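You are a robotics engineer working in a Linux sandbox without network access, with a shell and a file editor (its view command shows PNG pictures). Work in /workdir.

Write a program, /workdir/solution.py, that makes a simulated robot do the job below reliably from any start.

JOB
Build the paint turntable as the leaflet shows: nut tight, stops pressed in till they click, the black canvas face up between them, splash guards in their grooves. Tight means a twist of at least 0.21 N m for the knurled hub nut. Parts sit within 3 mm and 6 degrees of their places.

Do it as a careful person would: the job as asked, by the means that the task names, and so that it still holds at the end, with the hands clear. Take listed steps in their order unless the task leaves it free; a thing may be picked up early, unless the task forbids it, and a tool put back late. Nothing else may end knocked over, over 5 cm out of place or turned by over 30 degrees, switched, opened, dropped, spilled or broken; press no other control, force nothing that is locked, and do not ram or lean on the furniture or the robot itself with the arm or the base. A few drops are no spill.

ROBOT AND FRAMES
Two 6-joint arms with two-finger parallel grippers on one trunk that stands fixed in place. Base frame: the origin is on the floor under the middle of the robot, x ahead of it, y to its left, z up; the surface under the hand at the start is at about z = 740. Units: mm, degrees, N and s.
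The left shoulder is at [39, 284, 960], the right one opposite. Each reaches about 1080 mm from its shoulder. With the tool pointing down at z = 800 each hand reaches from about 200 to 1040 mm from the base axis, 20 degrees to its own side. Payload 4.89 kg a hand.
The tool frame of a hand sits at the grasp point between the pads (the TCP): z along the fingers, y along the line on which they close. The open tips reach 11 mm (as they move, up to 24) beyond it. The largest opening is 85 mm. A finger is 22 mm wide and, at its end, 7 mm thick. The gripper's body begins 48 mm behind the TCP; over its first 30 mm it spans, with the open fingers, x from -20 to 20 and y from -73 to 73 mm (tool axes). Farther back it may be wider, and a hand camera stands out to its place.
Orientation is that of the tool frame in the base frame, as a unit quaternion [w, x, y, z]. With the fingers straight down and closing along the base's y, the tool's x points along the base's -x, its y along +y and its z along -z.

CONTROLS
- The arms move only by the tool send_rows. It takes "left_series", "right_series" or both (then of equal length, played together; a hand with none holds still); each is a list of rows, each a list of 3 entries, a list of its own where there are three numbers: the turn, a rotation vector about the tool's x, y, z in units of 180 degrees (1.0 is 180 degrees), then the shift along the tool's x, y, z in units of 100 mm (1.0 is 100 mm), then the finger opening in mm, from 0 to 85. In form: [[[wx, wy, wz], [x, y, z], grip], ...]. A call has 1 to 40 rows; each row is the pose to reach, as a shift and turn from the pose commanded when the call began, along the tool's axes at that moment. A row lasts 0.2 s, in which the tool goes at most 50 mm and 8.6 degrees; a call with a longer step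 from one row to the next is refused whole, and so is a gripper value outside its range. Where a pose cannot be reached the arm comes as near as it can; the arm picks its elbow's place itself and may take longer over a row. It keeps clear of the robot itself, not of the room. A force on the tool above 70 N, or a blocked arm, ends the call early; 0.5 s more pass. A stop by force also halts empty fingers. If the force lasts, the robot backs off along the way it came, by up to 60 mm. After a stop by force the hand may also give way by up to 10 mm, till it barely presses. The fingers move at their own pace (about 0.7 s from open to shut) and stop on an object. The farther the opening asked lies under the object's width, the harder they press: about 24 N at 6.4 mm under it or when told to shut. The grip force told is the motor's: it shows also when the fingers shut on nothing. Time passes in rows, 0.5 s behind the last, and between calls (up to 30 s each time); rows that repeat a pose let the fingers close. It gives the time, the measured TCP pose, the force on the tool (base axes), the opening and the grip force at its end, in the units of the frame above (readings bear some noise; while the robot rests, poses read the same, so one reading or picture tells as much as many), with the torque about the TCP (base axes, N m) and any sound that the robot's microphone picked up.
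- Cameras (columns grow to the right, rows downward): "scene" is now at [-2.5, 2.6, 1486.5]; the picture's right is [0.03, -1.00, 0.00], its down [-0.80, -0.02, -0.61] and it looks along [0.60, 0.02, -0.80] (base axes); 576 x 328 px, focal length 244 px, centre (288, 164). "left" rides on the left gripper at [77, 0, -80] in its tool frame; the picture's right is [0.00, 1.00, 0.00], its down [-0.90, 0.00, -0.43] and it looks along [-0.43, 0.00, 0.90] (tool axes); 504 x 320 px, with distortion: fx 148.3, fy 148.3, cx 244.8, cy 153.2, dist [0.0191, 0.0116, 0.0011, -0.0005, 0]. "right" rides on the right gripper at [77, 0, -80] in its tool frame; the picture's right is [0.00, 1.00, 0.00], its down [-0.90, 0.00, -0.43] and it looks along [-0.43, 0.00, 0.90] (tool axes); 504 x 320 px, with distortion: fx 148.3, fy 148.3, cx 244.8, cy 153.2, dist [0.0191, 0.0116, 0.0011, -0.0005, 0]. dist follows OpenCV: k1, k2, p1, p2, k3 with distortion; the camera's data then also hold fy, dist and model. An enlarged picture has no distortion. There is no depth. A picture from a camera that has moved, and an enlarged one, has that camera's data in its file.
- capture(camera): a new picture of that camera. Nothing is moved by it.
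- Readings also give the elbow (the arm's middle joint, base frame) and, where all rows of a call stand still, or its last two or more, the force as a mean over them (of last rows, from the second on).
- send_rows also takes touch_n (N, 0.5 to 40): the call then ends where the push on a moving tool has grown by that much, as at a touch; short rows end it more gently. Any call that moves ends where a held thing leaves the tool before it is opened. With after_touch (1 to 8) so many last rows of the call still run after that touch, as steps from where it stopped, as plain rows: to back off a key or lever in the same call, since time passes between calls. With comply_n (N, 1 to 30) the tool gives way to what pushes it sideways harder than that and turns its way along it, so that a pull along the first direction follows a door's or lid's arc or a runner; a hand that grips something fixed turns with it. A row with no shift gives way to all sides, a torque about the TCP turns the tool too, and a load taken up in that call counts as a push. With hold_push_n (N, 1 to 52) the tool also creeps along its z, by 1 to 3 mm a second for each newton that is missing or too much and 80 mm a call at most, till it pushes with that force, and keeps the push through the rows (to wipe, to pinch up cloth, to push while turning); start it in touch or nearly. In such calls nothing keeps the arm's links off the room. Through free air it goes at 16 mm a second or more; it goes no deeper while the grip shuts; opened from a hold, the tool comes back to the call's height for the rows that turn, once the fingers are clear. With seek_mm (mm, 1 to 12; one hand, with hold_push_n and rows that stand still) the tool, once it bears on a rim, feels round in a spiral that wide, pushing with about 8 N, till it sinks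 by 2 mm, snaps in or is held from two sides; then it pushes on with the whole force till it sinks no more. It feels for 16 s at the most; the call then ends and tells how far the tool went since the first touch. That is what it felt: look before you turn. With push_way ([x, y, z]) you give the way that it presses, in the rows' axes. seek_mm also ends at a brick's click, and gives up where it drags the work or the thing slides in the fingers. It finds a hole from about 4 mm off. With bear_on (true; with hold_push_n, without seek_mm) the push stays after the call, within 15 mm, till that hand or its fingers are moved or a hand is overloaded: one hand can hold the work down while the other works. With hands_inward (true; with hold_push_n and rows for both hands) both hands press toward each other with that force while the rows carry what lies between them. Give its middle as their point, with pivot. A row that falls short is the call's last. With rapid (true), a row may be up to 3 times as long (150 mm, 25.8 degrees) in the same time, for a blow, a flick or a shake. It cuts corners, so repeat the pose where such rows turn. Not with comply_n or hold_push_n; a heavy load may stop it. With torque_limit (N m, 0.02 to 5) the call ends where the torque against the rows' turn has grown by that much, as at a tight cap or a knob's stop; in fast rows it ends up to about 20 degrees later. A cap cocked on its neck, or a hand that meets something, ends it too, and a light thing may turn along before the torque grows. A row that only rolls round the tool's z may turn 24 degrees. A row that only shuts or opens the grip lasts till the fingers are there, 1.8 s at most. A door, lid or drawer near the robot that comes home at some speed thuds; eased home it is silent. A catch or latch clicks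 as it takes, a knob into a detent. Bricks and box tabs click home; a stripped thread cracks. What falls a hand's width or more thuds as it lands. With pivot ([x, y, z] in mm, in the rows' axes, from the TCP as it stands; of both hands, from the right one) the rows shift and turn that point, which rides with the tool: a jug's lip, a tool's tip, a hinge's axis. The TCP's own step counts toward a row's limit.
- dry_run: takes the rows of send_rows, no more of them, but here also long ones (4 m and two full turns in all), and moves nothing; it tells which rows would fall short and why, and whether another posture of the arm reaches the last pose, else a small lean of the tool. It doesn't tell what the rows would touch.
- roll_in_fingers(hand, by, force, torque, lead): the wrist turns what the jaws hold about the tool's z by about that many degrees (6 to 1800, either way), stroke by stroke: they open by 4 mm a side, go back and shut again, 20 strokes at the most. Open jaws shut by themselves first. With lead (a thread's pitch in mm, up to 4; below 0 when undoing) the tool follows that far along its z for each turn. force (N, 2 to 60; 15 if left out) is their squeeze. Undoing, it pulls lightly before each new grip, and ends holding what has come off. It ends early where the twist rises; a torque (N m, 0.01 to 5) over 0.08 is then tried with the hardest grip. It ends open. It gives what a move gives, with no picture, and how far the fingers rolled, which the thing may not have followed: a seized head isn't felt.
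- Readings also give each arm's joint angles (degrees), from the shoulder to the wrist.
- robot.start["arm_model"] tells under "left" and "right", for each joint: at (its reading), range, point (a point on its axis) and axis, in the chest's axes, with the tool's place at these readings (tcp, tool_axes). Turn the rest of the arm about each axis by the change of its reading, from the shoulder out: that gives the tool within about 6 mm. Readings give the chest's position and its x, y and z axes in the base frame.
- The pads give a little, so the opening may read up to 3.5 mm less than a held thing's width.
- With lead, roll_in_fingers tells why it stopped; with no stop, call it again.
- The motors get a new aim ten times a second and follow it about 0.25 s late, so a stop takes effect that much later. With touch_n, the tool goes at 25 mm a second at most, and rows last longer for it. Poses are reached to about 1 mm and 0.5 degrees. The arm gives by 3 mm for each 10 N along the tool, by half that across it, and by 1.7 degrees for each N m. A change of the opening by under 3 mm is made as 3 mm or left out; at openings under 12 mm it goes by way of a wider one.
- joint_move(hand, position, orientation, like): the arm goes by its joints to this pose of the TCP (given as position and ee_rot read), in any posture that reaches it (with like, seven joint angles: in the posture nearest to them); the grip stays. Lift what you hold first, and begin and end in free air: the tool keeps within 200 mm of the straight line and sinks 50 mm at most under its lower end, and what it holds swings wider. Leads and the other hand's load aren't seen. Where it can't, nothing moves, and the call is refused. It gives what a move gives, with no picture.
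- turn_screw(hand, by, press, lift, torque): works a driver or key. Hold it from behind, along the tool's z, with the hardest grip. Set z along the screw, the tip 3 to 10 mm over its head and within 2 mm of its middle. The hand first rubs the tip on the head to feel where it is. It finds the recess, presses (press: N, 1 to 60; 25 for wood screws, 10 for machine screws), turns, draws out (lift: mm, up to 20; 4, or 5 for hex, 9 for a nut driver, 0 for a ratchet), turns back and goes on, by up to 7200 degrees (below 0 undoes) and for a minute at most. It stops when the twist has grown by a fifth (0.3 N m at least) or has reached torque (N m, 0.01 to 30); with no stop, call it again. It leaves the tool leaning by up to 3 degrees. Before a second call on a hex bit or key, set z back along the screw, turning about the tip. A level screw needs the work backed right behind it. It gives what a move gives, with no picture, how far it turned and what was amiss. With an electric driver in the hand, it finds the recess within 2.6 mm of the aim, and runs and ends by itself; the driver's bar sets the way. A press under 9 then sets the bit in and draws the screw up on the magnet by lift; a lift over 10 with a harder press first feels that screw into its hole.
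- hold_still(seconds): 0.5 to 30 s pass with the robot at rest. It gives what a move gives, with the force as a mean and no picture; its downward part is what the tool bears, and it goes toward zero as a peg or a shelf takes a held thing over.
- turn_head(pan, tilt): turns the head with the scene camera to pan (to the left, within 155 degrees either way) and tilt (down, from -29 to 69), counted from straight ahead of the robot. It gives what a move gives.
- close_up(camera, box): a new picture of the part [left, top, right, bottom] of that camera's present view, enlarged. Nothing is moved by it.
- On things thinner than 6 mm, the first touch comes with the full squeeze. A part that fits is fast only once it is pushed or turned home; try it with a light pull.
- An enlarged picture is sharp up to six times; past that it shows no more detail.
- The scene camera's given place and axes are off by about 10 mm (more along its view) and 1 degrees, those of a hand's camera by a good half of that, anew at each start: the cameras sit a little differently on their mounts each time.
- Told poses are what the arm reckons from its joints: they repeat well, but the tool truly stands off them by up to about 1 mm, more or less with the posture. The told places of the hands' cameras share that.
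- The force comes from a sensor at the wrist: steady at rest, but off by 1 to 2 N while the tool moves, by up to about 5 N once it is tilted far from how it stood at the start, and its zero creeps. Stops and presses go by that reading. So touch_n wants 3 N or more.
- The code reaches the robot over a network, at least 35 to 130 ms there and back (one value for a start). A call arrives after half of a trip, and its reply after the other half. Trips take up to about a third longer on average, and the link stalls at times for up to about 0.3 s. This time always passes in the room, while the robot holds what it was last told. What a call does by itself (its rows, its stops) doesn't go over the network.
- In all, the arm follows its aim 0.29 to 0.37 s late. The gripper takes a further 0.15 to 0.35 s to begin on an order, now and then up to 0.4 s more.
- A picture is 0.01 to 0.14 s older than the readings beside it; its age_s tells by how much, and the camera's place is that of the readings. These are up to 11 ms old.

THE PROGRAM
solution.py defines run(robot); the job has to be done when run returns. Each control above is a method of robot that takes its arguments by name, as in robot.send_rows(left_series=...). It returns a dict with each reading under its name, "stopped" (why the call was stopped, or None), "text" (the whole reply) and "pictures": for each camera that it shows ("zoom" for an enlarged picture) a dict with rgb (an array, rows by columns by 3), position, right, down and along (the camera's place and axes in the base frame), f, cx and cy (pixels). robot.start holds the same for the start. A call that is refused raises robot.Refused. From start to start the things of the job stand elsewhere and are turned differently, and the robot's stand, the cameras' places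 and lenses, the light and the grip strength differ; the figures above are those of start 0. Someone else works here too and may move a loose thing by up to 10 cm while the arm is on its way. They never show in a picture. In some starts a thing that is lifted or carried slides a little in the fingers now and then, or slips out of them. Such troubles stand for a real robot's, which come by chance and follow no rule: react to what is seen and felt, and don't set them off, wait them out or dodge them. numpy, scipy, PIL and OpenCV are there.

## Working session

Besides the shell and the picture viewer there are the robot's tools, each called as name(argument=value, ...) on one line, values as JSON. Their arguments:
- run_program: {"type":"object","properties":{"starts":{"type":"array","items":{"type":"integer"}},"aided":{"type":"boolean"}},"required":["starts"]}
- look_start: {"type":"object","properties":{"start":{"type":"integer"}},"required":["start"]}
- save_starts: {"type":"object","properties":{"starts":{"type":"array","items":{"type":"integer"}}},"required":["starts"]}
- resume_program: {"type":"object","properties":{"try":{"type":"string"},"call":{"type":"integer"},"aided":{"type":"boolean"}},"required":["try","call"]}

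Start 0 reads:
time_s: 0.0
left_position: [519.2, 211.7, 1002.7]
left_ee_rot: [0.0, 0.001, 1.0, 0.0]
left_force: [0.0, 0.0, 0.0]
left_torque: [0.0, 0.0, 0.0]
left_gripper_width: 85.0
left_grasp_force: 0.0
left_joint angles: [8.9, 2.6, 0.0, 108.3, 110.9, 90.0, 8.9]
left_elbow: [78.1, 410.0, 1385.0]
right_position: [552.5, -282.0, 1081.8]
right_ee_rot: [0.0, -0.002, 1.0, -0.001]
right_force: [0.0, 0.0, 0.0]
right_torque: [0.0, 0.0, 0.0]
right_gripper_width: 85.0
right_grasp_force: 0.1
right_joint angles: [0.5, 0.9, 0.0, 98.1, 98.9, 90.1, 0.3]
right_elbow: [66.0, -413.0, 1385.1]
chest position: [0.1, -0.1, 960.0]
chest axes: [[1.0, -0.0004, 0.0], [0.0004, 1.0, 0.0], [0.0, 0.0, 1.0]]
head pan, tilt: [1.8, 52.8]
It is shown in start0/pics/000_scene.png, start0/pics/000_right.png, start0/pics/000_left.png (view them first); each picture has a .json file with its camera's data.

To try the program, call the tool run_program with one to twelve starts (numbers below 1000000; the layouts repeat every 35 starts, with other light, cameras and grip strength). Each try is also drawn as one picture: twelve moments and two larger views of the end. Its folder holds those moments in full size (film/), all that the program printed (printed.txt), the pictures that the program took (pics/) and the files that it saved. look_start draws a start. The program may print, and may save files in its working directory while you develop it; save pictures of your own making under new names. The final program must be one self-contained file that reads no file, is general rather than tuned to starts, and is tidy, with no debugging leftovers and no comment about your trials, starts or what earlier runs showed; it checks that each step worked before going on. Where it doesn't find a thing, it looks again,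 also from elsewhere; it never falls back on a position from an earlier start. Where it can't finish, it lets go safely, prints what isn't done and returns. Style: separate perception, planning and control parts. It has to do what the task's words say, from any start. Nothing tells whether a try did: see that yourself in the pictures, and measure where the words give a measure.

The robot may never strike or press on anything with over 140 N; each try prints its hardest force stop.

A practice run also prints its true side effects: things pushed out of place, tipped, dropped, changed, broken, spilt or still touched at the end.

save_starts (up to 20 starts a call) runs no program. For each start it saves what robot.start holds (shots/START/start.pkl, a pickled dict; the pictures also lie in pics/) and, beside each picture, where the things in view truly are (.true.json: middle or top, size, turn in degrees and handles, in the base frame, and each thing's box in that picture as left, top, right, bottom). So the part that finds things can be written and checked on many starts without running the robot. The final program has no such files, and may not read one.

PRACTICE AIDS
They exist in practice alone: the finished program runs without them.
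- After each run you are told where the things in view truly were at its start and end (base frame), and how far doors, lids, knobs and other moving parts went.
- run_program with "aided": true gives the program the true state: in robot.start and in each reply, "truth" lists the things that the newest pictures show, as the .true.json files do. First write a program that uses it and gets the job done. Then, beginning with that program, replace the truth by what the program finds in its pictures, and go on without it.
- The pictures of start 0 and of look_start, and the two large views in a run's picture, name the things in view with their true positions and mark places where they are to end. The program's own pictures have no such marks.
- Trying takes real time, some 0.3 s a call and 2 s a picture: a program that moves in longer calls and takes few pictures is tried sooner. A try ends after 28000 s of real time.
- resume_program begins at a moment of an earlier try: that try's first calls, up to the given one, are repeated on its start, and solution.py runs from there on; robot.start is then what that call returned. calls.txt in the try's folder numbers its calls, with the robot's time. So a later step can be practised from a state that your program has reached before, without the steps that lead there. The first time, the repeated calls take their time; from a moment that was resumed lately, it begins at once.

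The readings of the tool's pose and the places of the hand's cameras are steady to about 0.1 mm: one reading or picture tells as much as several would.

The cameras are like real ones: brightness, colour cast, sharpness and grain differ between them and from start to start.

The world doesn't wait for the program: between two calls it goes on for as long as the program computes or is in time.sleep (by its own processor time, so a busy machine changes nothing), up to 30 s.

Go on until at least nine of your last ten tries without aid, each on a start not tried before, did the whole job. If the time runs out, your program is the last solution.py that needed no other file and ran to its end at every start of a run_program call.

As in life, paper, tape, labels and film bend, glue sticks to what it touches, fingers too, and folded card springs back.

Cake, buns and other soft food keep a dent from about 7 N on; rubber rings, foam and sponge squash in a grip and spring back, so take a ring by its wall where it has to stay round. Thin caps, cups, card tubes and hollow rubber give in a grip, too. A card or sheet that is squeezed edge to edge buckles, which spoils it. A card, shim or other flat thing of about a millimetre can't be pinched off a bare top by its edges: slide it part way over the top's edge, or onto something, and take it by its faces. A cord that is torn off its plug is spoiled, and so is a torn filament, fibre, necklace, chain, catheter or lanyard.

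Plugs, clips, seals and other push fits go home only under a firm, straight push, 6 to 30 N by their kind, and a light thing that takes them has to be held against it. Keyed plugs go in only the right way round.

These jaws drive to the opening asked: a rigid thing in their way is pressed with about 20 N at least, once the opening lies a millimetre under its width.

```bash
cd /workdir; ls -laR . | head -50; cat start0/pics/*.json; nproc; free -g; python3 -c "import numpy, scipy, cv2, PIL, sys; print(sys.version, numpy.__version__, scipy.__version__, cv2.__version__, PIL.__version__)"; pip list 2>/dev/null
```

```text
.:
total 16
drwxr-xr-x  4 agent agent 4096 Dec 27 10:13 .
drwxr-xr-x 22 root  root  4096 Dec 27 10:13 ..
drwxr-xr-x  2 agent agent 4096 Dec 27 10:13 pics
drwxr-xr-x  3 agent agent 4096 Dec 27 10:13 start0

./pics:
total 8
drwxr-xr-x 2 agent agent 4096 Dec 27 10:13 .
drwxr-xr-x 4 agent agent 4096 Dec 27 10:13 ..

./start0:
total 12
drwxr-xr-x 3 agent agent 4096 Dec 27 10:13 .
drwxr-xr-x 4 agent agent 4096 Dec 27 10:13 ..
drwxr-xr-x 2 agent agent 4096 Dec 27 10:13 pics

./start0/pics:
total 908
drwxr-xr-x 2 agent agent   4096 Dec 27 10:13 .
drwxr-xr-x 3 agent agent   4096 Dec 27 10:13 ..
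-rw-r--r-- 1 agent agent    273 Jan  1  1970 000_left.json
-rw-r--r-- 1 agent agent 282280 Jan  1  1970 000_left.png
-rw-r--r-- 1 agent agent    272 Jan  1  1970 000_right.json
-rw-r--r-- 1 agent agent 271210 Jan  1  1970 000_right.png
-rw-r--r-- 1 agent agent    193 Jan  1  1970 000_scene.json
-rw-r--r-- 1 agent agent 349264 Jan  1  1970 000_scene.png
{"position": [442.5, 211.6, 1083.0], "right": [0.0015, 1.0, -0.0007], "down": [0.9031, -0.0011, 0.4295], "along": [0.4295, -0.0013, -0.9031], "f": 148.3, "cx": 244.8, "cy": 153.2, "fy": 148.3, "dist": [0.0191, 0.0116, 0.0011, -0.0005, 0], "model": "radial", "age_s": 0.102}{"position": [477.0, -282.4, 1162.3], "right": [-0.0034, 1.0, -0.0014], "down": [0.9035, 0.0037, 0.4286], "along": [0.4286, 0.0002, -0.9035], "f": 148.3, "cx": 244.8, "cy": 153.2, "fy": 148.3, "dist": [0.0191, 0.0116, 0.0011, -0.0005, 0], "model": "radial", "age_s": 0.09}{"position": [-2.5, 2.6, 1486.5], "right": [0.0308, -0.9995, 0.0], "down": [-0.7957, -0.0245, -0.6052], "along": [0.6049, 0.0186, -0.7961], "f": 244.5, "cx": 288.0, "cy": 164.0, "age_s": 0.098}2
               total        used        free      shared  buff/cache   available
Mem:               3           0           3           0           0           3
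Swap:              0           0           0
3.13.15 (main, Aug  5 2026, 12:25:43) [GCC 15.3.0] 2.3.5 1.16.1 4.12.0 12.3.0
```

View /workdir/start0/pics/000_scene.png

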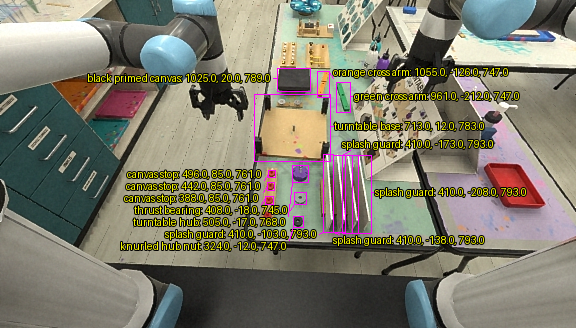

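View /workdir/start0/pics/000_right.png

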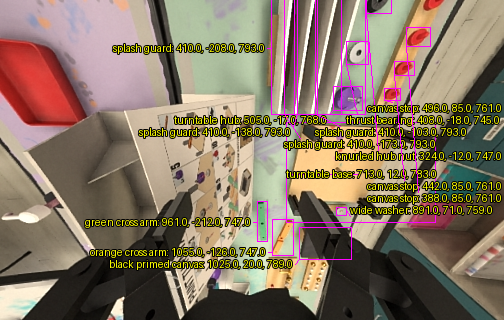

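View /workdir/start0/pics/000_left.png

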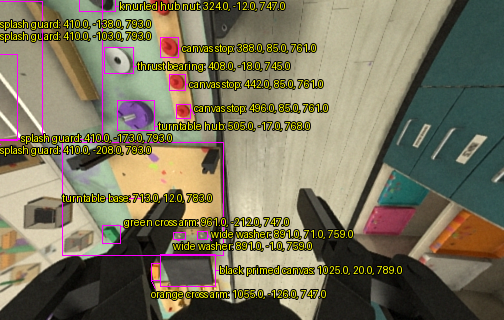

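save_starts(starts=[0,1,2,3,4,5,6,7,8,9,10,11,12,13,14,15,16,17,18,19])

```text
shots/0: start.pkl, pics/000_scene.true.json, pics/000_right.true.json, pics/000_left.true.json
shots/1: start.pkl, pics/000_scene.true.json, pics/000_right.true.json, pics/000_left.true.json
shots/2: start.pkl, pics/000_scene.true.json, pics/000_right.true.json, pics/000_left.true.json
shots/3: start.pkl, pics/000_scene.true.json, pics/000_right.true.json, pics/000_left.true.json
start 4: the simulator could not run this start; take another
shots/5: start.pkl, pics/000_scene.true.json, pics/000_right.true.json, pics/000_left.true.json
shots/6: start.pkl, pics/000_scene.true.json, pics/000_right.true.json, pics/000_left.true.json
shots/7: start.pkl, pics/000_scene.true.json, pics/000_right.true.json, pics/000_left.true.json
shots/8: start.pkl, pics/000_scene.true.json, pics/000_right.true.json, pics/000_left.true.json
shots/9: start.pkl, pics/000_scene.true.json, pics/000_right.true.json, pics/000_left.true.json
shots/10: start.pkl, pics/000_scene.true.json, pics/000_right.true.json, pics/000_left.true.json
shots/11: start.pkl, pics/000_scene.true.json, pics/000_right.true.json, pics/000_left.true.json
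shots/12: start.pkl, pics/000_scene.true.json, pics/000_right.true.json, pics/000_left.true.json
shots/13: start.pkl, pics/000_scene.true.json, pics/000_right.true.json, pics/000_left.true.json
shots/14: start.pkl, pics/000_scene.true.json, pics/000_right.true.json, pics/000_left.true.json
shots/15: start.pkl, pics/000_scene.true.json, pics/000_right.true.json, pics/000_left.true.json
shots/16: start.pkl, pics/000_scene.true.json, pics/000_right.true.json, pics/000_left.true.json
shots/17: start.pkl, pics/000_scene.true.json, pics/000_right.true.json, pics/000_left.true.json
shots/18: start.pkl, pics/000_scene.true.json, pics/000_right.true.json, pics/000_left.true.json
shots/19: start.pkl, pics/000_scene.true.json, pics/000_right.true.json, pics/000_left.true.json
```

look_start(start=1)

```text
time_s: 0.0
left_position: [542.0, 142.7, 1012.5]
left_ee_rot: [-0.001, 0.0, 1.0, 0.0]
left_force: [0.0, 0.0, 0.0]
left_torque: [0.0, 0.0, 0.0]
left_gripper_width: 85.3
left_grasp_force: 0.1
left_joint angles: [16.0, 9.3, 0.0, 99.3, 108.5, 90.0, 16.0]
left_elbow: [124.1, 394.0, 1379.2]
right_position: [498.3, -385.4, 1007.9]
right_ee_rot: [0.0, 0.0, 1.0, 0.0]
right_force: [0.0, 0.0, 0.0]
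right_torque: [0.0, 0.0, 0.0]
right_gripper_width: 85.3
right_grasp_force: 0.1
right_joint angles: [-13.3, -6.8, 0.0, 116.5, 109.7, 90.0, -13.2]
right_elbow: [13.0, -402.1, 1381.9]
chest position: [-0.2, 0.0, 960.1]
chest axes: [[1.0, 0.0, 0.0], [0.0, 1.0, 0.0], [0.0, 0.0, 1.0]]
head pan, tilt: [-5.7, 51.9]
pictures: runs/002_start1/pics/000_scene.png, runs/002_start1/pics/000_right.png, runs/002_start1/pics/000_left.png
```

```bash
cd /workdir; ls shots/0 shots/0/pics; cat shots/0/pics/000_scene.true.json; echo; python3 -c "
import pickle
d=pickle.load(open('shots/0/start.pkl','rb'))
for k,v in d.items():
    if k=='pictures':
        for c,p in v.items(): print(c,{a:(b if a!='rgb' else b.shape) for a,b in p.items()})
    else: print(k, ':', v)
"
```

```text
shots/0:
pics
start.pkl

shots/0/pics:
000_left.json
000_left.png
000_left.true.json
000_right.json
000_right.png
000_right.true.json
000_scene.json
000_scene.png
000_scene.true.json
{"time_s": 0.0, "things": [{"name": "turntable base", "centre": [713.0, 12.0, 783.0], "size": [269.0, 269.0, 87.0], "yaw": -93.0, "tilt": 0, "foot_top_z": [740.0, 827.0], "box": [254, 94, 330, 161]}, {"name": "wide washer", "centre": [891.0, 71.0, 759.0], "size": [34.0, 34.0, 2.0], "yaw": 180.0, "tilt": 0, "foot_top_z": [758.0, 760.0]}, {"name": "wide washer", "centre": [891.0, -1.0, 759.0], "size": [34.0, 34.0, 2.0], "yaw": 180.0, "tilt": 0, "foot_top_z": [758.0, 760.0]}, {"name": "thrust bearing", "centre": [408.0, -18.0, 745.0], "size": [40.0, 40.0, 11.0], "yaw": -27.0, "tilt": 0, "foot_top_z": [740.0, 751.0], "box": [294, 192, 306, 204]}, {"name": "turntable hub", "centre": [505.0, -17.0, 768.0], "size": [56.0, 56.0, 57.0], "yaw": -53.0, "tilt": 0, "foot_top_z": [740.0, 797.0], "box": [292, 165, 308, 182]}, {"name": "orange cross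 arm", "centre": [1055.0, -126.0, 747.0], "size": [200.0, 24.0, 14.0], "yaw": 167.0, "tilt": 0, "foot_top_z": [740.0, 754.0], "box": [317, 71, 329, 97]}, {"name": "green cross arm", "centre": [961.0, -212.0, 747.0], "size": [200.0, 24.0, 14.0], "yaw": -174.0, "tilt": 0, "foot_top_z": [740.0, 754.0], "box": [336, 82, 350, 112]}, {"name": "black primed canvas", "centre": [1025.0, 20.0, 789.0], "size": [150.0, 150.0, 18.0], "yaw": 180.0, "tilt": 0, "foot_top_z": [780.0, 798.0], "box": [277, 68, 310, 91]}, {"name": "splash guard", "centre": [410.0, -103.0, 793.0], "size": [234.0, 5.0, 95.0], "yaw": 180.0, "tilt": 0, "foot_top_z": [746.0, 841.0], "box": [323, 154, 333, 232]}, {"name": "splash guard", "centre": [410.0, -138.0, 793.0], "size": [234.0, 5.0, 95.0], "yaw": 180.0, "tilt": 0, "foot_top_z": [746.0, 841.0], "box": [333, 155, 345, 232]}, {"name": "splash guard", "centre": [410.0, -173.0, 793.0], "size": [234.0, 5.0, 95.0], "yaw": 180.0, "tilt": 0, "foot_top_z": [746.0, 841.0], "box": [342, 155, 358, 233]}, {"name": "splash guard", "centre": [410.0, -208.0, 793.0], "size": [234.0, 5.0, 95.0], "yaw": 180.0, "tilt": 0, "foot_top_z": [746.0, 841.0], "box": [352, 155, 371, 233]}, {"name": "knurled hub nut", "centre": [324.0, -12.0, 747.0], "size": [32.0, 32.0, 14.0], "yaw": -167.0, "tilt": 0, "foot_top_z": [740.0, 754.0], "box": [293, 216, 303, 227]}, {"name": "canvas stop", "centre": [496.0, 85.0, 761.0], "size": [26.0, 26.0, 34.0], "yaw": 180.0, "tilt": 0, "foot_top_z": [744.0, 778.0], "box": [268, 170, 275, 177]}, {"name": "canvas stop", "centre": [442.0, 85.0, 761.0], "size": [26.0, 26.0, 34.0], "yaw": 180.0, "tilt": 0, "foot_top_z": [744.0, 778.0], "box": [267, 182, 274, 190]}, {"name": "canvas stop", "centre": [388.0, 85.0, 761.0], "size": [26.0, 26.0, 34.0], "yaw": 180.0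, "tilt": 0, "foot_top_z": [744.0, 778.0], "box": [265, 196, 273, 204]}]}
stopped : None
text : time_s: 0.0
left_position: [519.2, 211.7, 1002.7]
left_ee_rot: [0.0, 0.001, 1.0, 0.0]
left_force: [0.0, 0.0, 0.0]
left_torque: [0.0, 0.0, 0.0]
left_gripper_width: 85.0
left_grasp_force: 0.0
left_joint angles: [8.9, 2.6, 0.0, 108.3, 110.9, 90.0, 8.9]
left_elbow: [78.1, 410.0, 1385.0]
right_position: [552.5, -282.0, 1081.8]
right_ee_rot: [0.0, -0.002, 1.0, -0.001]
right_force: [0.0, 0.0, 0.0]
right_torque: [0.0, 0.0, 0.0]
right_gripper_width: 85.0
right_grasp_force: 0.1
right_joint angles: [0.5, 0.9, 0.0, 98.1, 98.9, 90.1, 0.3]
right_elbow: [66.0, -413.0, 1385.1]
chest position: [0.1, -0.1, 960.0]
chest axes: [[1.0, -0.0004, 0.0], [0.0004, 1.0, 0.0], [0.0, 0.0, 1.0]]
head pan, tilt: [1.8, 52.8]
time_s : 0.0
left_position : [519.2, 211.7, 1002.7]
left_ee_rot : [0.0, 0.001, 1.0, 0.0]
left_force : [0.0, 0.0, 0.0]
left_torque : [0.0, 0.0, 0.0]
left_gripper_width : 85.0
left_grasp_force : 0.0
left_joint angles : [8.9, 2.6, 0.0, 108.3, 110.9, 90.0, 8.9]
left_elbow : [78.1, 410.0, 1385.0]
right_position : [552.5, -282.0, 1081.8]
right_ee_rot : [0.0, -0.002, 1.0, -0.001]
right_force : [0.0, 0.0, 0.0]
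right_torque : [0.0, 0.0, 0.0]
right_gripper_width : 85.0
right_grasp_force : 0.1
right_joint angles : [0.5, 0.9, 0.0, 98.1, 98.9, 90.1, 0.3]
right_elbow : [66.0, -413.0, 1385.1]
chest position : [0.1, -0.1, 960.0]
chest axes : [[1.0, -0.0004, 0.0], [0.0004, 1.0, 0.0], [0.0, 0.0, 1.0]]
head pan, tilt : [1.8, 52.8]
scene {'position': array([  -2.5,    2.6, 1486.5]), 'right': array([ 0.0308, -0.9995,  0.    ]), 'down': array([-0.7957, -0.0245, -0.6052]), 'along': array([ 0.6049,  0.0186, -0.7961]), 'f': 244.5, 'cx': 288.0, 'cy': 164.0, 'age_s': 0.098, 'rgb': (328, 576, 3)}
right {'position': array([ 477. , -282.4, 1162.3]), 'right': array([-0.0034,  1.    , -0.0014]), 'down': array([0.9035, 0.0037, 0.4286]), 'along': array([ 4.286e-01,  2.000e-04, -9.035e-01]), 'f': 148.3, 'cx': 244.8, 'cy': 153.2, 'fy': 148.3, 'dist': array([ 0.0191,  0.0116,  0.0011, -0.0005,  0.    ]), 'model': 'radial', 'age_s': 0.09, 'rgb': (320, 504, 3)}
left {'position': array([ 442.5,  211.6, 1083. ]), 'right': array([ 1.5e-03,  1.0e+00, -7.0e-04]), 'down': array([ 0.9031, -0.0011,  0.4295]), 'along': array([ 0.4295, -0.0013, -0.9031]), 'f': 148.3, 'cx': 244.8, 'cy': 153.2, 'fy': 148.3, 'dist': array([ 0.0191,  0.0116,  0.0011, -0.0005,  0.    ]), 'model': 'radial', 'age_s': 0.102, 'rgb': (320, 504, 3)}
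arm_model : {'left': {'at': [8.94, 2.64, 0.0, 108.27, 110.94, 89.99, 8.87], 'range': [[-170.0, 170.0], [-95.0, 112.0], [0.0, 0.0], [2.0, 164.0], [-66.0, 273.0], [-170.0, 170.0], [-175.0, 175.0]], 'point': [[60.0, 420.0, 0.0], [38.6, 283.7, 0.0], [38.6, 283.7, 0.0], [78.3, 410.0, 424.5], [440.0, 353.1, 284.6], [420.3, 227.7, 284.6], [519.1, 212.1, 184.7]], 'axis': [[0.0, 0.0, -1.0], [0.1554, 0.9878, 0.0], [0.0, 0.0, 0.0], [0.1554, 0.9878, 0.0], [-0.1554, -0.9878, 0.0], [0.9878, -0.1554, 0.0004], [-0.0004, 0.0003, 1.0]], 'slides': [False, False, False, False, False, False, False], 'tcp': [519.2, 212.0, 42.6], 'tool_axes': [[-1.0, 0.0012, -0.0004], [0.0012, 1.0, -0.0003], [0.0004, -0.0003, -1.0]]}, 'right': {'at': [0.51, 0.89, 0.0, 98.06, 98.93, 90.07, 0.3], 'range': [[-170.0, 170.0], [-95.0, 112.0], [0.0, 0.0], [2.0, 164.0], [-66.0, 273.0], [-170.0, 170.0], [-175.0, 175.0]], 'point': [[60.0, -420.0, 0.0], [58.8, -282.0, 0.0], [58.8, -282.0, 0.0], [66.5, -412.9, 424.9], [453.7, -409.5, 364.0], [452.6, -282.5, 364.0], [552.6, -281.8, 263.9]], 'axis': [[0.0, 0.0, 1.0], [-0.0088, 1.0, 0.0], [0.0, 0.0, 0.0], [-0.0088, 1.0, 0.0], [0.0088, -1.0, 0.0], [-1.0, -0.0088, 0.0004], [-0.0004, -0.0011, -1.0]], 'slides': [False, False, False, False, False, False, False], 'tcp': [552.5, -281.9, 121.9], 'tool_axes': [[-1.0, -0.0036, 0.0004], [-0.0036, 1.0, -0.0011], [-0.0004, -0.0011, -1.0]]}}
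```

View /workdir/runs/002_start1/pics/000_scene.png

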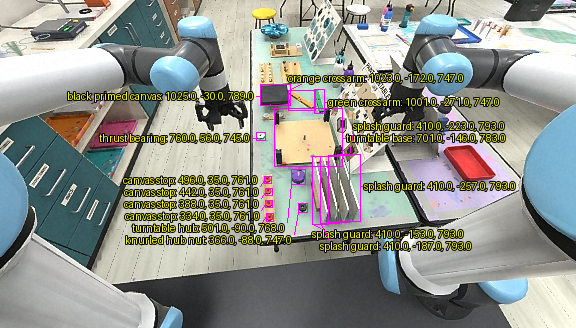

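```bash
cd /workdir; cat > truth_list.py <<'E'
import json,glob,sys,os
for s in sorted(int(x) for x in os.listdir('shots')):
    seen={}
    for c in ('scene','left','right'):
        f=f'shots/{s}/pics/000_{c}.true.json'
        if not os.path.exists(f): continue
        for t in json.load(open(f))['things']:
            seen[(t['name'],tuple(t['centre']))]=t
    print('---',s)
    for k in sorted(seen):
        t=seen[k]
        print('  ',t['name'],t['centre'],t['size'],t['yaw'],{a:b for a,b in t.items() if a not in('name','centre','size','yaw','box','foot_top_z','tilt')} or '')
E
python3 truth_list.py | head -150
cat > solution.py <<'E'
import numpy as np
def run(robot):
    r=robot.close_up(camera="scene",box=[340,60,460,180])
    print(r['text'])
    print({k:(v if k!='rgb' else v.shape) for k,v in r['pictures']['zoom'].items()})
    robot.close_up(camera="scene",box=[245,50,355,165])
    robot.close_up(camera="scene",box=[255,150,375,245])
    robot.close_up(camera="right",box=[140,90,270,250])
E
```

```text
--- 0
   black primed canvas [1025.0, 20.0, 789.0] [150.0, 150.0, 18.0] 180.0 
   canvas stop [388.0, 85.0, 761.0] [26.0, 26.0, 34.0] 180.0 
   canvas stop [442.0, 85.0, 761.0] [26.0, 26.0, 34.0] 180.0 
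   canvas stop [496.0, 85.0, 761.0] [26.0, 26.0, 34.0] 180.0 
   green cross arm [961.0, -212.0, 747.0] [200.0, 24.0, 14.0] -174.0 
   knurled hub nut [324.0, -12.0, 747.0] [32.0, 32.0, 14.0] -167.0 
   orange cross arm [1055.0, -126.0, 747.0] [200.0, 24.0, 14.0] 167.0 
   splash guard [410.0, -208.0, 793.0] [234.0, 5.0, 95.0] 180.0 
   splash guard [410.0, -173.0, 793.0] [234.0, 5.0, 95.0] 180.0 
   splash guard [410.0, -138.0, 793.0] [234.0, 5.0, 95.0] 180.0 
   splash guard [410.0, -103.0, 793.0] [234.0, 5.0, 95.0] 180.0 
   thrust bearing [408.0, -18.0, 745.0] [40.0, 40.0, 11.0] -27.0 
   turntable base [713.0, 12.0, 783.0] [269.0, 269.0, 87.0] -93.0 
   turntable hub [505.0, -17.0, 768.0] [56.0, 56.0, 57.0] -53.0 
   wide washer [891.0, -1.0, 759.0] [34.0, 34.0, 2.0] 180.0 
   wide washer [891.0, 71.0, 759.0] [34.0, 34.0, 2.0] 180.0 
--- 1
   black primed canvas [1025.0, -30.0, 789.0] [150.0, 150.0, 18.0] -180.0 
   canvas stop [334.0, 35.0, 761.0] [26.0, 26.0, 34.0] -180.0 
   canvas stop [388.0, 35.0, 761.0] [26.0, 26.0, 34.0] -180.0 
   canvas stop [442.0, 35.0, 761.0] [26.0, 26.0, 34.0] -180.0 
   canvas stop [496.0, 35.0, 761.0] [26.0, 26.0, 34.0] -180.0 
   green cross arm [1001.0, -271.0, 747.0] [200.0, 24.0, 14.0] -1.0 
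   knurled hub nut [366.0, -88.0, 747.0] [32.0, 32.0, 14.0] 147.0 
   orange cross arm [1023.0, -172.0, 747.0] [200.0, 24.0, 14.0] -145.0 
   splash guard [410.0, -257.0, 793.0] [234.0, 5.0, 95.0] -180.0 
   splash guard [410.0, -223.0, 793.0] [234.0, 5.0, 95.0] -180.0 
   splash guard [410.0, -187.0, 793.0] [234.0, 5.0, 95.0] -180.0 
   splash guard [410.0, -153.0, 793.0] [234.0, 5.0, 95.0] -180.0 
   thrust bearing [760.0, 56.0, 745.0] [40.0, 40.0, 11.0] -37.0 
   turntable base [701.0, -146.0, 783.0] [269.0, 269.0, 87.0] -92.0 
   turntable hub [501.0, -90.0, 768.0] [56.0, 56.0, 57.0] -158.0 
   wide washer [891.0, 21.0, 759.0] [34.0, 34.0, 2.0] 180.0 
--- 2
   black primed canvas [975.0, 20.0, 789.0] [150.0, 150.0, 18.0] 180.0 
   canvas stop [338.0, 85.0, 761.0] [26.0, 26.0, 34.0] 180.0 
   canvas stop [392.0, 85.0, 761.0] [26.0, 26.0, 34.0] 180.0 
   canvas stop [446.0, 85.0, 761.0] [26.0, 26.0, 34.0] 180.0 
   green cross arm [992.0, -226.0, 747.0] [200.0, 24.0, 14.0] 144.0 
   knurled hub nut [261.0, 19.0, 747.0] [32.0, 32.0, 14.0] 2.0 
   orange cross arm [981.0, -98.0, 747.0] [200.0, 24.0, 14.0] -166.0 
   splash guard [360.0, -208.0, 793.0] [234.0, 5.0, 95.0] 180.0 
   splash guard [360.0, -173.0, 793.0] [234.0, 5.0, 95.0] 180.0 
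   splash guard [360.0, -138.0, 793.0] [234.0, 5.0, 95.0] 180.0 
   splash guard [360.0, -103.0, 793.0] [234.0, 5.0, 95.0] 180.0 
   thrust bearing [360.0, -46.0, 745.0] [40.0, 40.0, 11.0] 95.0 
   turntable base [655.0, -60.0, 783.0] [269.0, 269.0, 87.0] 180.0 
   turntable hub [459.0, -36.0, 768.0] [56.0, 56.0, 57.0] 66.0 
   wide washer [841.0, -1.0, 759.0] [34.0, 34.0, 2.0] 180.0 
   wide washer [841.0, 71.0, 759.0] [34.0, 34.0, 2.0] 180.0 
--- 3
   black primed canvas [975.0, -30.0, 789.0] [150.0, 150.0, 18.0] -180.0 
   canvas stop [338.0, 35.0, 761.0] [26.0, 26.0, 34.0] -180.0 
   canvas stop [392.0, 35.0, 761.0] [26.0, 26.0, 34.0] -180.0 
   canvas stop [446.0, 35.0, 761.0] [26.0, 26.0, 34.0] -180.0 
   green cross arm [1064.0, -268.0, 747.0] [200.0, 24.0, 14.0] 9.0 
   knurled hub nut [356.0, -94.0, 747.0] [32.0, 32.0, 14.0] 166.0 
   orange cross arm [936.0, -162.0, 747.0] [200.0, 24.0, 14.0] 15.0 
   splash guard [360.0, -257.0, 793.0] [234.0, 5.0, 95.0] -180.0 
   splash guard [360.0, -223.0, 793.0] [234.0, 5.0, 95.0] -180.0 
   splash guard [360.0, -187.0, 793.0] [234.0, 5.0, 95.0] -180.0 
   splash guard [360.0, -153.0, 793.0] [234.0, 5.0, 95.0] -180.0 
   thrust bearing [548.0, 105.0, 745.0] [40.0, 40.0, 11.0] 144.0 
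   turntable base [655.0, -110.0, 783.0] [269.0, 269.0, 87.0] -180.0 
   turntable hub [458.0, -48.0, 768.0] [56.0, 56.0, 57.0] -96.0 
   wide washer [841.0, -51.0, 759.0] [34.0, 34.0, 2.0] 180.0 
   wide washer [841.0, 21.0, 759.0] [34.0, 34.0, 2.0] 180.0 
--- 5
   black primed canvas [1025.0, -30.0, 789.0] [150.0, 150.0, 18.0] -180.0 
   canvas stop [388.0, 35.0, 761.0] [26.0, 26.0, 34.0] -180.0 
   canvas stop [442.0, 35.0, 761.0] [26.0, 26.0, 34.0] -180.0 
   canvas stop [496.0, 35.0, 761.0] [26.0, 26.0, 34.0] -180.0 
   green cross arm [1029.0, -166.0, 747.0] [200.0, 24.0, 14.0] 9.0 
   knurled hub nut [285.0, -66.0, 747.0] [32.0, 32.0, 14.0] -172.0 
   orange cross arm [988.0, 77.0, 747.0] [200.0, 24.0, 14.0] -178.0 
   splash guard [410.0, -257.0, 793.0] [234.0, 5.0, 95.0] -180.0 
   splash guard [410.0, -223.0, 793.0] [234.0, 5.0, 95.0] -180.0 
   splash guard [410.0, -187.0, 793.0] [234.0, 5.0, 95.0] -180.0 
   splash guard [410.0, -153.0, 793.0] [234.0, 5.0, 95.0] -180.0 
   thrust bearing [402.0, -51.0, 745.0] [40.0, 40.0, 11.0] 101.0 
   turntable base [705.0, -110.0, 783.0] [269.0, 269.0, 87.0] -180.0 
   turntable hub [513.0, -73.0, 768.0] [56.0, 56.0, 57.0] -105.0 
   wide washer [891.0, -51.0, 759.0] [34.0, 34.0, 2.0] 180.0 
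   wide washer [891.0, 21.0, 759.0] [34.0, 34.0, 2.0] 180.0 
--- 6
   black primed canvas [975.0, 170.0, 789.0] [150.0, 150.0, 18.0] 180.0 
   canvas stop [338.0, 235.0, 761.0] [26.0, 26.0, 34.0] 180.0 
   canvas stop [392.0, 235.0, 761.0] [26.0, 26.0, 34.0] 180.0 
   canvas stop [446.0, 235.0, 761.0] [26.0, 26.0, 34.0] 180.0 
   green cross arm [935.0, -45.0, 747.0] [200.0, 24.0, 14.0] 178.0 
   knurled hub nut [282.0, 163.0, 747.0] [32.0, 32.0, 14.0] 166.0 
   orange cross arm [915.0, 22.0, 747.0] [200.0, 24.0, 14.0] 179.0 
   splash guard [360.0, -58.0, 793.0] [234.0, 5.0, 95.0] 180.0 
   splash guard [360.0, -23.0, 793.0] [234.0, 5.0, 95.0] 180.0 
   splash guard [360.0, 12.0, 793.0] [234.0, 5.0, 95.0] 180.0 
   splash guard [360.0, 47.0, 793.0] [234.0, 5.0, 95.0] 180.0 
   thrust bearing [360.0, -215.0, 745.0] [40.0, 40.0, 11.0] 117.0 
   turntable base [655.0, 90.0, 783.0] [269.0, 269.0, 87.0] 180.0 
   turntable hub [443.0, 112.0, 768.0] [56.0, 56.0, 57.0] 160.0 
   wide washer [841.0, 149.0, 759.0] [34.0, 34.0, 2.0] 180.0 
   wide washer [841.0, 221.0, 759.0] [34.0, 34.0, 2.0] 180.0 
--- 7
   black primed canvas [975.0, 20.0, 789.0] [150.0, 150.0, 18.0] 180.0 
   canvas stop [338.0, 85.0, 761.0] [26.0, 26.0, 34.0] 180.0 
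   canvas stop [392.0, 85.0, 761.0] [26.0, 26.0, 34.0] 180.0 
   canvas stop [446.0, 85.0, 761.0] [26.0, 26.0, 34.0] 180.0 
   green cross arm [1027.0, -241.0, 747.0] [200.0, 24.0, 14.0] -170.0 
   knurled hub nut [341.0, 17.0, 747.0] [32.0, 32.0, 14.0] 173.0 
   orange cross arm [916.0, -123.0, 747.0] [200.0, 24.0, 14.0] 5.0 
   splash guard [360.0, -208.0, 793.0] [234.0, 5.0, 95.0] 180.0 
   splash guard [360.0, -173.0, 793.0] [234.0, 5.0, 95.0] 180.0 
   splash guard [360.0, -138.0, 793.0] [234.0, 5.0, 95.0] 180.0 
   splash guard [360.0, -103.0, 793.0] [234.0, 5.0, 95.0] 180.0 
   thrust bearing [434.0, 156.0, 745.0] [40.0, 40.0, 11.0] 138.0 
   turntable base [655.0, -60.0, 783.0] [269.0, 269.0, 87.0] 180.0 
   turntable hub [427.0, -26.0, 768.0] [56.0, 56.0, 57.0] -80.0 
   wide washer [841.0, -1.0, 759.0] [34.0, 34.0, 2.0] 180.0 
   wide washer [841.0, 71.0, 759.0] [34.0, 34.0, 2.0] 180.0 
--- 8
   black primed canvas [975.0, 70.0, 789.0] [150.0, 150.0, 18.0] -180.0 
   canvas stop [338.0, 135.0, 761.0] [26.0, 26.0, 34.0] -180.0 
   canvas stop [392.0, 135.0, 761.0] [26.0, 26.0, 34.0] -180.0 
   canvas stop [446.0, 135.0, 761.0] [26.0, 26.0, 34.0] -180.0 
   green cross arm [1045.0, -185.0, 747.0] [200.0, 24.0, 14.0] -167.0 
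   knurled hub nut [265.0, 45.0, 747.0] [32.0, 32.0, 14.0] -178.0 
   orange cross arm [946.0, -49.0, 747.0] [200.0, 24.0, 14.0] -18.0 
   splash guard [360.0, -157.0, 793.0] [234.0, 5.0, 95.0] -180.0 
   splash guard [360.0, -123.0, 793.0] [234.0, 5.0, 95.0] -180.0 
   splash guard [360.0, -87.0, 793.0] [234.0, 5.0, 95.0] -180.0 
   splash guard [360.0, -53.0, 793.0] [234.0, 5.0, 95.0] -180.0 
   thrust bearing [338.0, -231.0, 745.0] [40.0, 40.0, 11.0] -34.0 
   turntable base [655.0, -10.0, 783.0] [269.0, 269.0, 87.0] -180.0 
   turntable hub [399.0, 63.0, 768.0] [56.0, 56.0, 57.0] 95.0 
   wide washer [841.0, 49.0, 759.0] [34.0, 34.0, 2.0] 180.0 
   wide washer [841.0, 121.0, 759.0] [34.0, 34.0, 2.0] 180.0 
--- 9
   black primed canvas [1025.0, -30.0, 789.0] [150.0, 150.0, 18.0] -180.0 
   canvas stop [388.0, 35.0, 761.0] [26.0, 26.0, 34.0] -180.0 
   canvas stop [442.0, 35.0, 761.0] [26.0, 26.0, 34.0] -180.0 
   canvas stop [496.0, 35.0, 761.0] [26.0, 26.0, 34.0] -180.0 
   green cross arm [977.0, -343.0, 747.0] [200.0, 24.0, 14.0] 109.0 
   knurled hub nut [360.0, -78.0, 747.0] [32.0, 32.0, 14.0] -138.0 
   orange cross arm [1003.0, -178.0, 747.0] [200.0, 24.0, 14.0] 156.0 
   splash guard [410.0, -257.0, 793.0] [234.0, 5.0, 95.0] -180.0 
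   splash guard [410.0, -223.0, 793.0] [234.0, 5.0, 95.0] -180.0 
   splash guard [410.0, -187.0, 793.0] [234.0, 5.0, 95.0] -180.0 
   splash guard [410.0, -153.0, 793.0] [234.0, 5.0, 95.0] -180.0 
   thrust bearing [439.0, -354.0, 745.0] [40.0, 40.0, 11.0] -101.0 
   turntable base [705.0, -110.0, 783.0] [269.0, 269.0, 87.0] -180.0 Exception ignored on flushing sys.stdout:
BrokenPipeError: [Errno 32] Broken pipe
```

run_program(starts=[0], aided=true)

```text
start 0: the program ran to its end; ended at 0 s after 4 calls; force stops 0; side effects: none; picture: runs/003_start0/film.png
truly, at the start (base frame, mm): turntable base middle [713.0, 12.0, 783.0], turned -93.0 degrees; wide washer middle [891.0, 71.0, 759.0], turned 180.0 degrees; wide washer middle [891.0, -1.0, 759.0], turned 180.0 degrees; thrust bearing middle [408.0, -18.0, 745.0], turned -27.0 degrees; turntable hub middle [505.0, -17.0, 768.0], turned -53.0 degrees; orange cross arm middle [1055.0, -126.0, 747.0], turned 167.0 degrees; green cross arm middle [961.0, -212.0, 747.0], turned -174.0 degrees; black primed canvas middle [1025.0, 20.0, 789.0], turned 180.0 degrees; splash guard middle [410.0, -103.0, 793.0], turned 180.0 degrees; splash guard middle [410.0, -138.0, 793.0], turned 180.0 degrees; splash guard middle [410.0, -173.0, 793.0], turned 180.0 degrees; splash guard middle [410.0, -208.0, 793.0], turned 180.0 degrees; knurled hub nut middle [324.0, -12.0, 747.0], turned -167.0 degrees; canvas stop middle [496.0, 85.0, 761.0], turned 180.0 degrees; canvas stop middle [442.0, 85.0, 761.0], turned 180.0 degrees; canvas stop middle [388.0, 85.0, 761.0], turned 180.0 degrees
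truly, at the end (base frame, mm): turntable base middle [713.0, 12.0, 783.0], turned -93.0 degrees; wide washer middle [891.0, 71.0, 759.0], turned 180.0 degrees; wide washer middle [891.0, -1.0, 759.0], turned 180.0 degrees; thrust bearing middle [408.0, -18.0, 745.0], turned -27.0 degrees; turntable hub middle [505.0, -17.0, 768.0], turned -53.0 degrees; orange cross arm middle [1055.0, -126.0, 747.0], turned 167.0 degrees; green cross arm middle [961.0, -212.0, 747.0], turned -174.0 degrees; black primed canvas middle [1025.0, 20.0, 789.0], turned 180.0 degrees; splash guard middle [410.0, -103.0, 793.0], turned 180.0 degrees; splash guard middle [410.0, -138.0, 793.0], turned 180.0 degrees; splash guard middle [410.0, -173.0, 793.0], turned 180.0 degrees; splash guard middle [410.0, -208.0, 793.0], turned 180.0 degrees; knurled hub nut middle [324.0, -12.0, 747.0], turned -167.0 degrees; canvas stop middle [496.0, 85.0, 761.0], turned 180.0 degrees; canvas stop middle [442.0, 85.0, 761.0], turned 180.0 degrees; canvas stop middle [388.0, 85.0, 761.0], turned 180.0 degrees
2.73 times; it has an f, cx and cy of its own
{'position': array([  -2.5,    2.6, 1486.5]), 'right': array([ 0.0311, -0.9995,  0.    ]), 'down': array([-0.7957, -0.0248, -0.6052]), 'along': array([ 0.6049,  0.0189, -0.7961]), 'f': 668.3, 'cx': -18.1, 'cy': 284.3, 'age_s': 0.091, 'rgb': (328, 576, 3)}
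```

```bash
cd /workdir; ls -R runs/003_start0; cat runs/003_start0/printed.txt; cat runs/003_start0/calls.txt
```

```text
runs/003_start0:
calls.txt
film
film.png
pics
printed.txt
solution.py

runs/003_start0/film:
00_0s.png
01_0s.png
02_0s.png
03_0s.png
04_0s.png
05_0s.png
06_0s.png
07_0s.png
08_0s.png
09_0s.png
10_0s.png
11_0s.png

runs/003_start0/pics:
000_left.json
000_left.png
000_right.json
000_right.png
000_scene.json
000_scene.png
001_zoom.json
001_zoom.png
002_zoom.json
002_zoom.png
003_zoom.json
003_zoom.png
004_zoom.json
004_zoom.png
2.73 times; it has an f, cx and cy of its own
{'position': array([  -2.5,    2.6, 1486.5]), 'right': array([ 0.0311, -0.9995,  0.    ]), 'down': array([-0.7957, -0.0248, -0.6052]), 'along': array([ 0.6049,  0.0189, -0.7961]), 'f': 668.3, 'cx': -18.1, 'cy': 284.3, 'age_s': 0.091, 'rgb': (328, 576, 3)}
1 0.1 s close_up
2 0.1 s close_up
3 0.2 s close_up
4 0.2 s close_up
```

View /workdir/runs/003_start0/film.png

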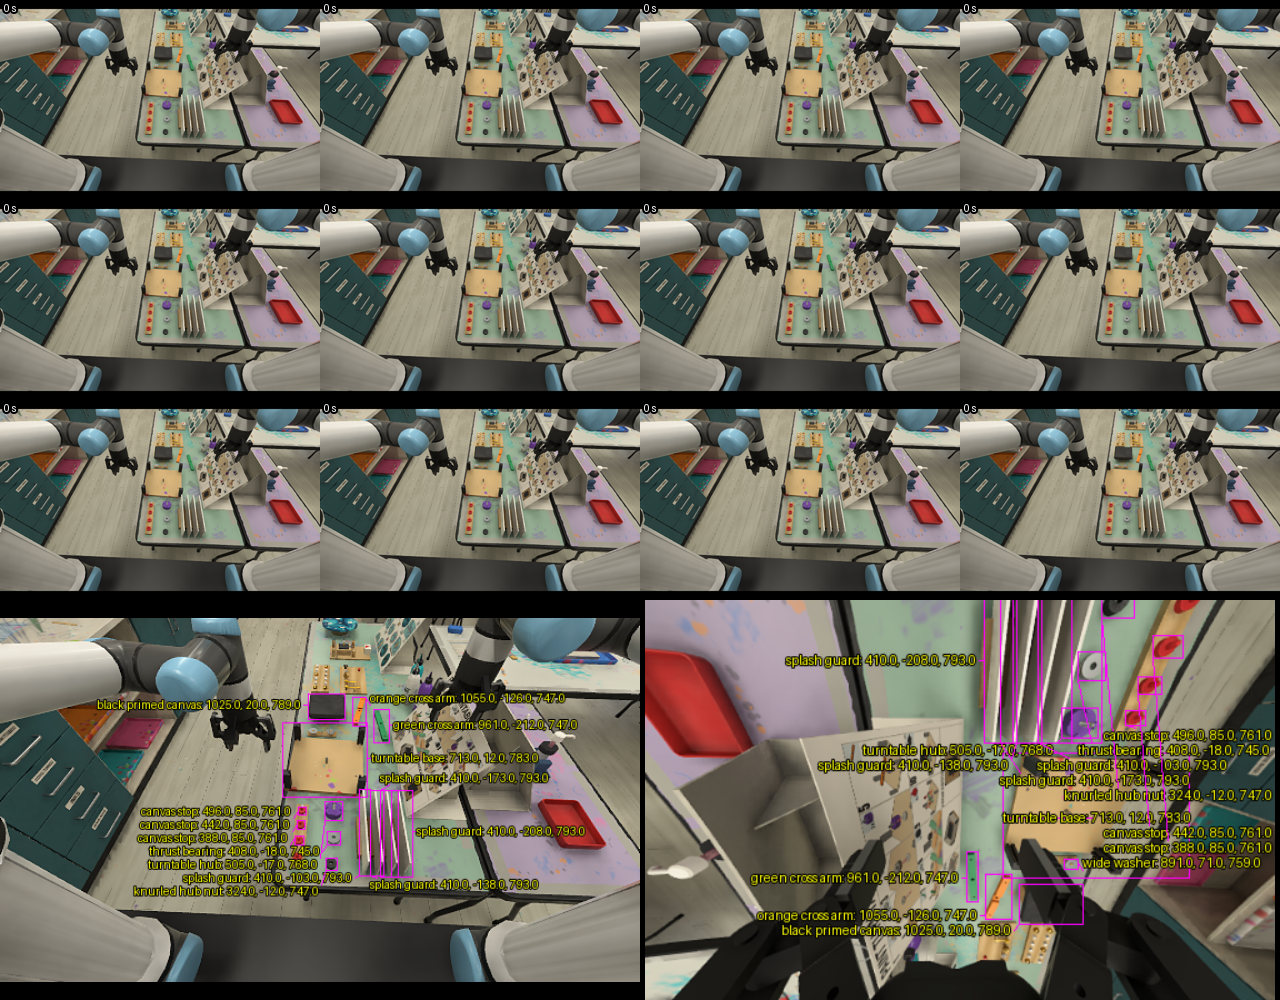

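View /workdir/runs/003_start0/pics/001_zoom.png

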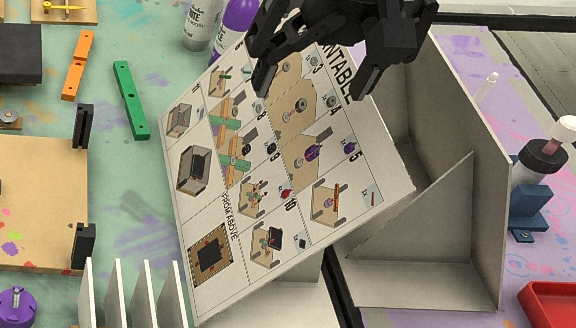

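View /workdir/runs/003_start0/pics/002_zoom.png

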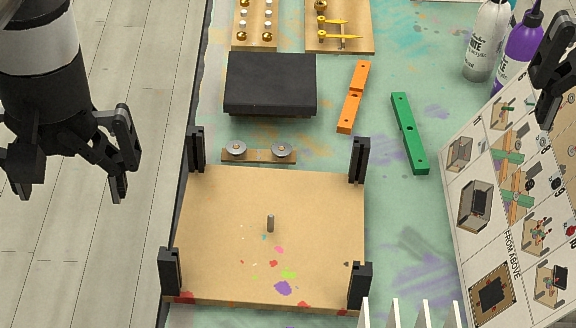

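View /workdir/runs/003_start0/pics/003_zoom.png

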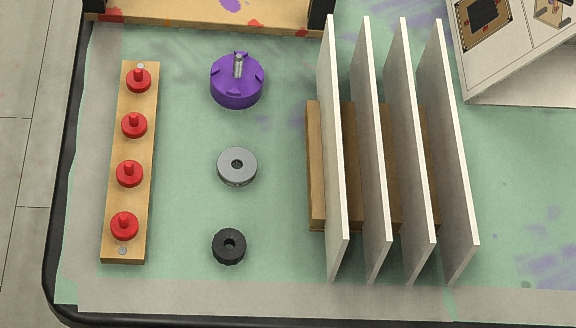

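```bash
cd /workdir; cat > dv.py <<'E'
import json, numpy as np, cv2
def load(p):
    d=json.load(open(p[:-4]+'.json')); 
    for k in ('position','right','down','along'): d[k]=np.array(d[k],float)
    d['rgb']=cv2.imread(p)[:,:,::-1].copy(); return d
def ray(c,u,v):
    if 'dist' in c and c['dist'] is not None:
        K=np.array([[c['f'],0,c['cx']],[0,c.get('fy',c['f']),c['cy']],[0,0,1]])
        x,y=cv2.undistortPoints(np.array([[[u,v]]],float),K,np.array(c['dist'],float))[0,0]
    else: x,y=(u-c['cx'])/c['f'],(v-c['cy'])/c['f']
    return c['along']+x*c['right']+y*c['down']
def onz(c,u,v,z):
    r=ray(c,u,v); return c['position']+r*(z-c['position'][2])/r[2]
E
python3 -c "
from dv import *
c=load('runs/003_start0/pics/001_zoom.png')
print(onz(c,197,322,745),onz(c,158,115,745))
for z in (950,1000,1050): print(onz(c,417,190,z))
"
```

```text
[ 506.59600106 -269.08509339  745.        ] [ 937.28094513 -272.16984138  745.        ]
[ 554.17115867 -471.7172926   950.        ]
[ 502.29127435 -427.5125123  1000.        ]
[ 450.41139004 -383.307732   1050.        ]
```

```bash
cd /workdir; cat > lib0.py <<'E'
import numpy as np, math
from scipy.spatial.transform import Rotation as Rot
def quat_R(q): return Rot.from_quat([q[1],q[2],q[3],q[0]]).as_matrix()
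def R_quat(R):
    q=Rot.from_matrix(R).as_quat(); return [float(q[3]),float(q[0]),float(q[1]),float(q[2])]
DOWN=np.array([[-1.,0,0],[0,1,0],[0,0,-1]])
def rz(a): return Rot.from_euler('z',a,degrees=True).as_matrix()
def rx(a): return Rot.from_euler('x',a,degrees=True).as_matrix()
def ry(a): return Rot.from_euler('y',a,degrees=True).as_matrix()
def down(a): return rz(a)@DOWN
class Arm:
    def __init__(s,robot,side):
        s.robot,s.side=robot,side; s.read(robot.start); s.grip=min(85,s.width); s.cp,s.cR=s.p.copy(),s.R.copy()
    def read(s,r):
        s.last=r
        s.p=np.array(r[s.side+'_position'],float); s.R=quat_R(r[s.side+'_ee_rot']); s.width=r[s.side+'_gripper_width']; s.F=np.array(r[s.side+'_force']); s.T=np.array(r[s.side+'_torque'])
    def rows(s,p,R,grip,step=45,turn=8):
        d=s.cR.T@(np.array(p,float)-s.cp); w=Rot.from_matrix(s.cR.T@R).as_rotvec(degrees=True)
        n=max(1,math.ceil(np.linalg.norm(d)/step),math.ceil(np.linalg.norm(w)/turn))
        return [[(w*k/n/180).tolist(),(d*k/n/100).tolist(),grip] for k in range(1,n+1)]
    def move(s,p=None,R=None,grip=None,step=45,turn=8,hold=0,**kw):
        p=s.cp if p is None else np.array(p,float); R=s.cR if R is None else R
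        if grip is not None: s.grip=grip
        rows=s.rows(p,R,s.grip,step,turn); rows+=[rows[-1]]*hold
        r=s.robot.send_rows(**{s.side+'_series':rows},**kw); s.read(r)
        if r['stopped'] or kw: s.cp,s.cR=s.p.copy(),s.R.copy()
        else: s.cp,s.cR=p.copy(),R.copy()
        return r
    def info(s,tag=''):
        print(tag,s.side,'p',s.p,'err',np.round(s.p-s.cp,1),np.round(Rot.from_matrix(s.R@s.cR.T).as_rotvec(degrees=True),2),'w',s.width,'gf',s.last[s.side+'_grasp_force'],'F',s.F,'T',s.T,'stop',s.last['stopped'],'J',s.last[s.side+'_joint angles'],'t',s.last['time_s'])
def proj(c,P):
    d=np.array(P,float)-c['position']; z=d@c['along']
    return c['cx']+c['f']*(d@c['right'])/z, c['cy']+c['f']*(d@c['down'])/z
def zoom(robot,cam,c,P,mag):
    u,v=proj(c,P); h,w=c['rgb'].shape[:2]
    return robot.close_up(camera=cam,box=[u-w/2/mag,v-h/2/mag,u+w/2/mag,v+h/2/mag])
E
cat lib0.py > solution.py; cat >> solution.py <<'E'
def run(robot):
    L,Rr=Arm(robot,'left'),Arm(robot,'right')
    r=Rr.move([400,-420,1200]); Rr.info(); print(r['text']); print(r.keys(), r['pictures'].keys())
    r=L.move([722,-60,1000],rx(-55)@down(-90)); L.info(); print(r['text'])
    c=robot.capture(camera='left')['pictures']['left']
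    zoom(robot,'left',c,[722,-348,872],1.6)
    for t in (0.78,0.48,0.17):
        for x in (860,722,584):
            r=zoom(robot,'left',c,[x,-270-155*t,742+260*t],6)
    print(r['text'])
E
```

```text
(no output)
```

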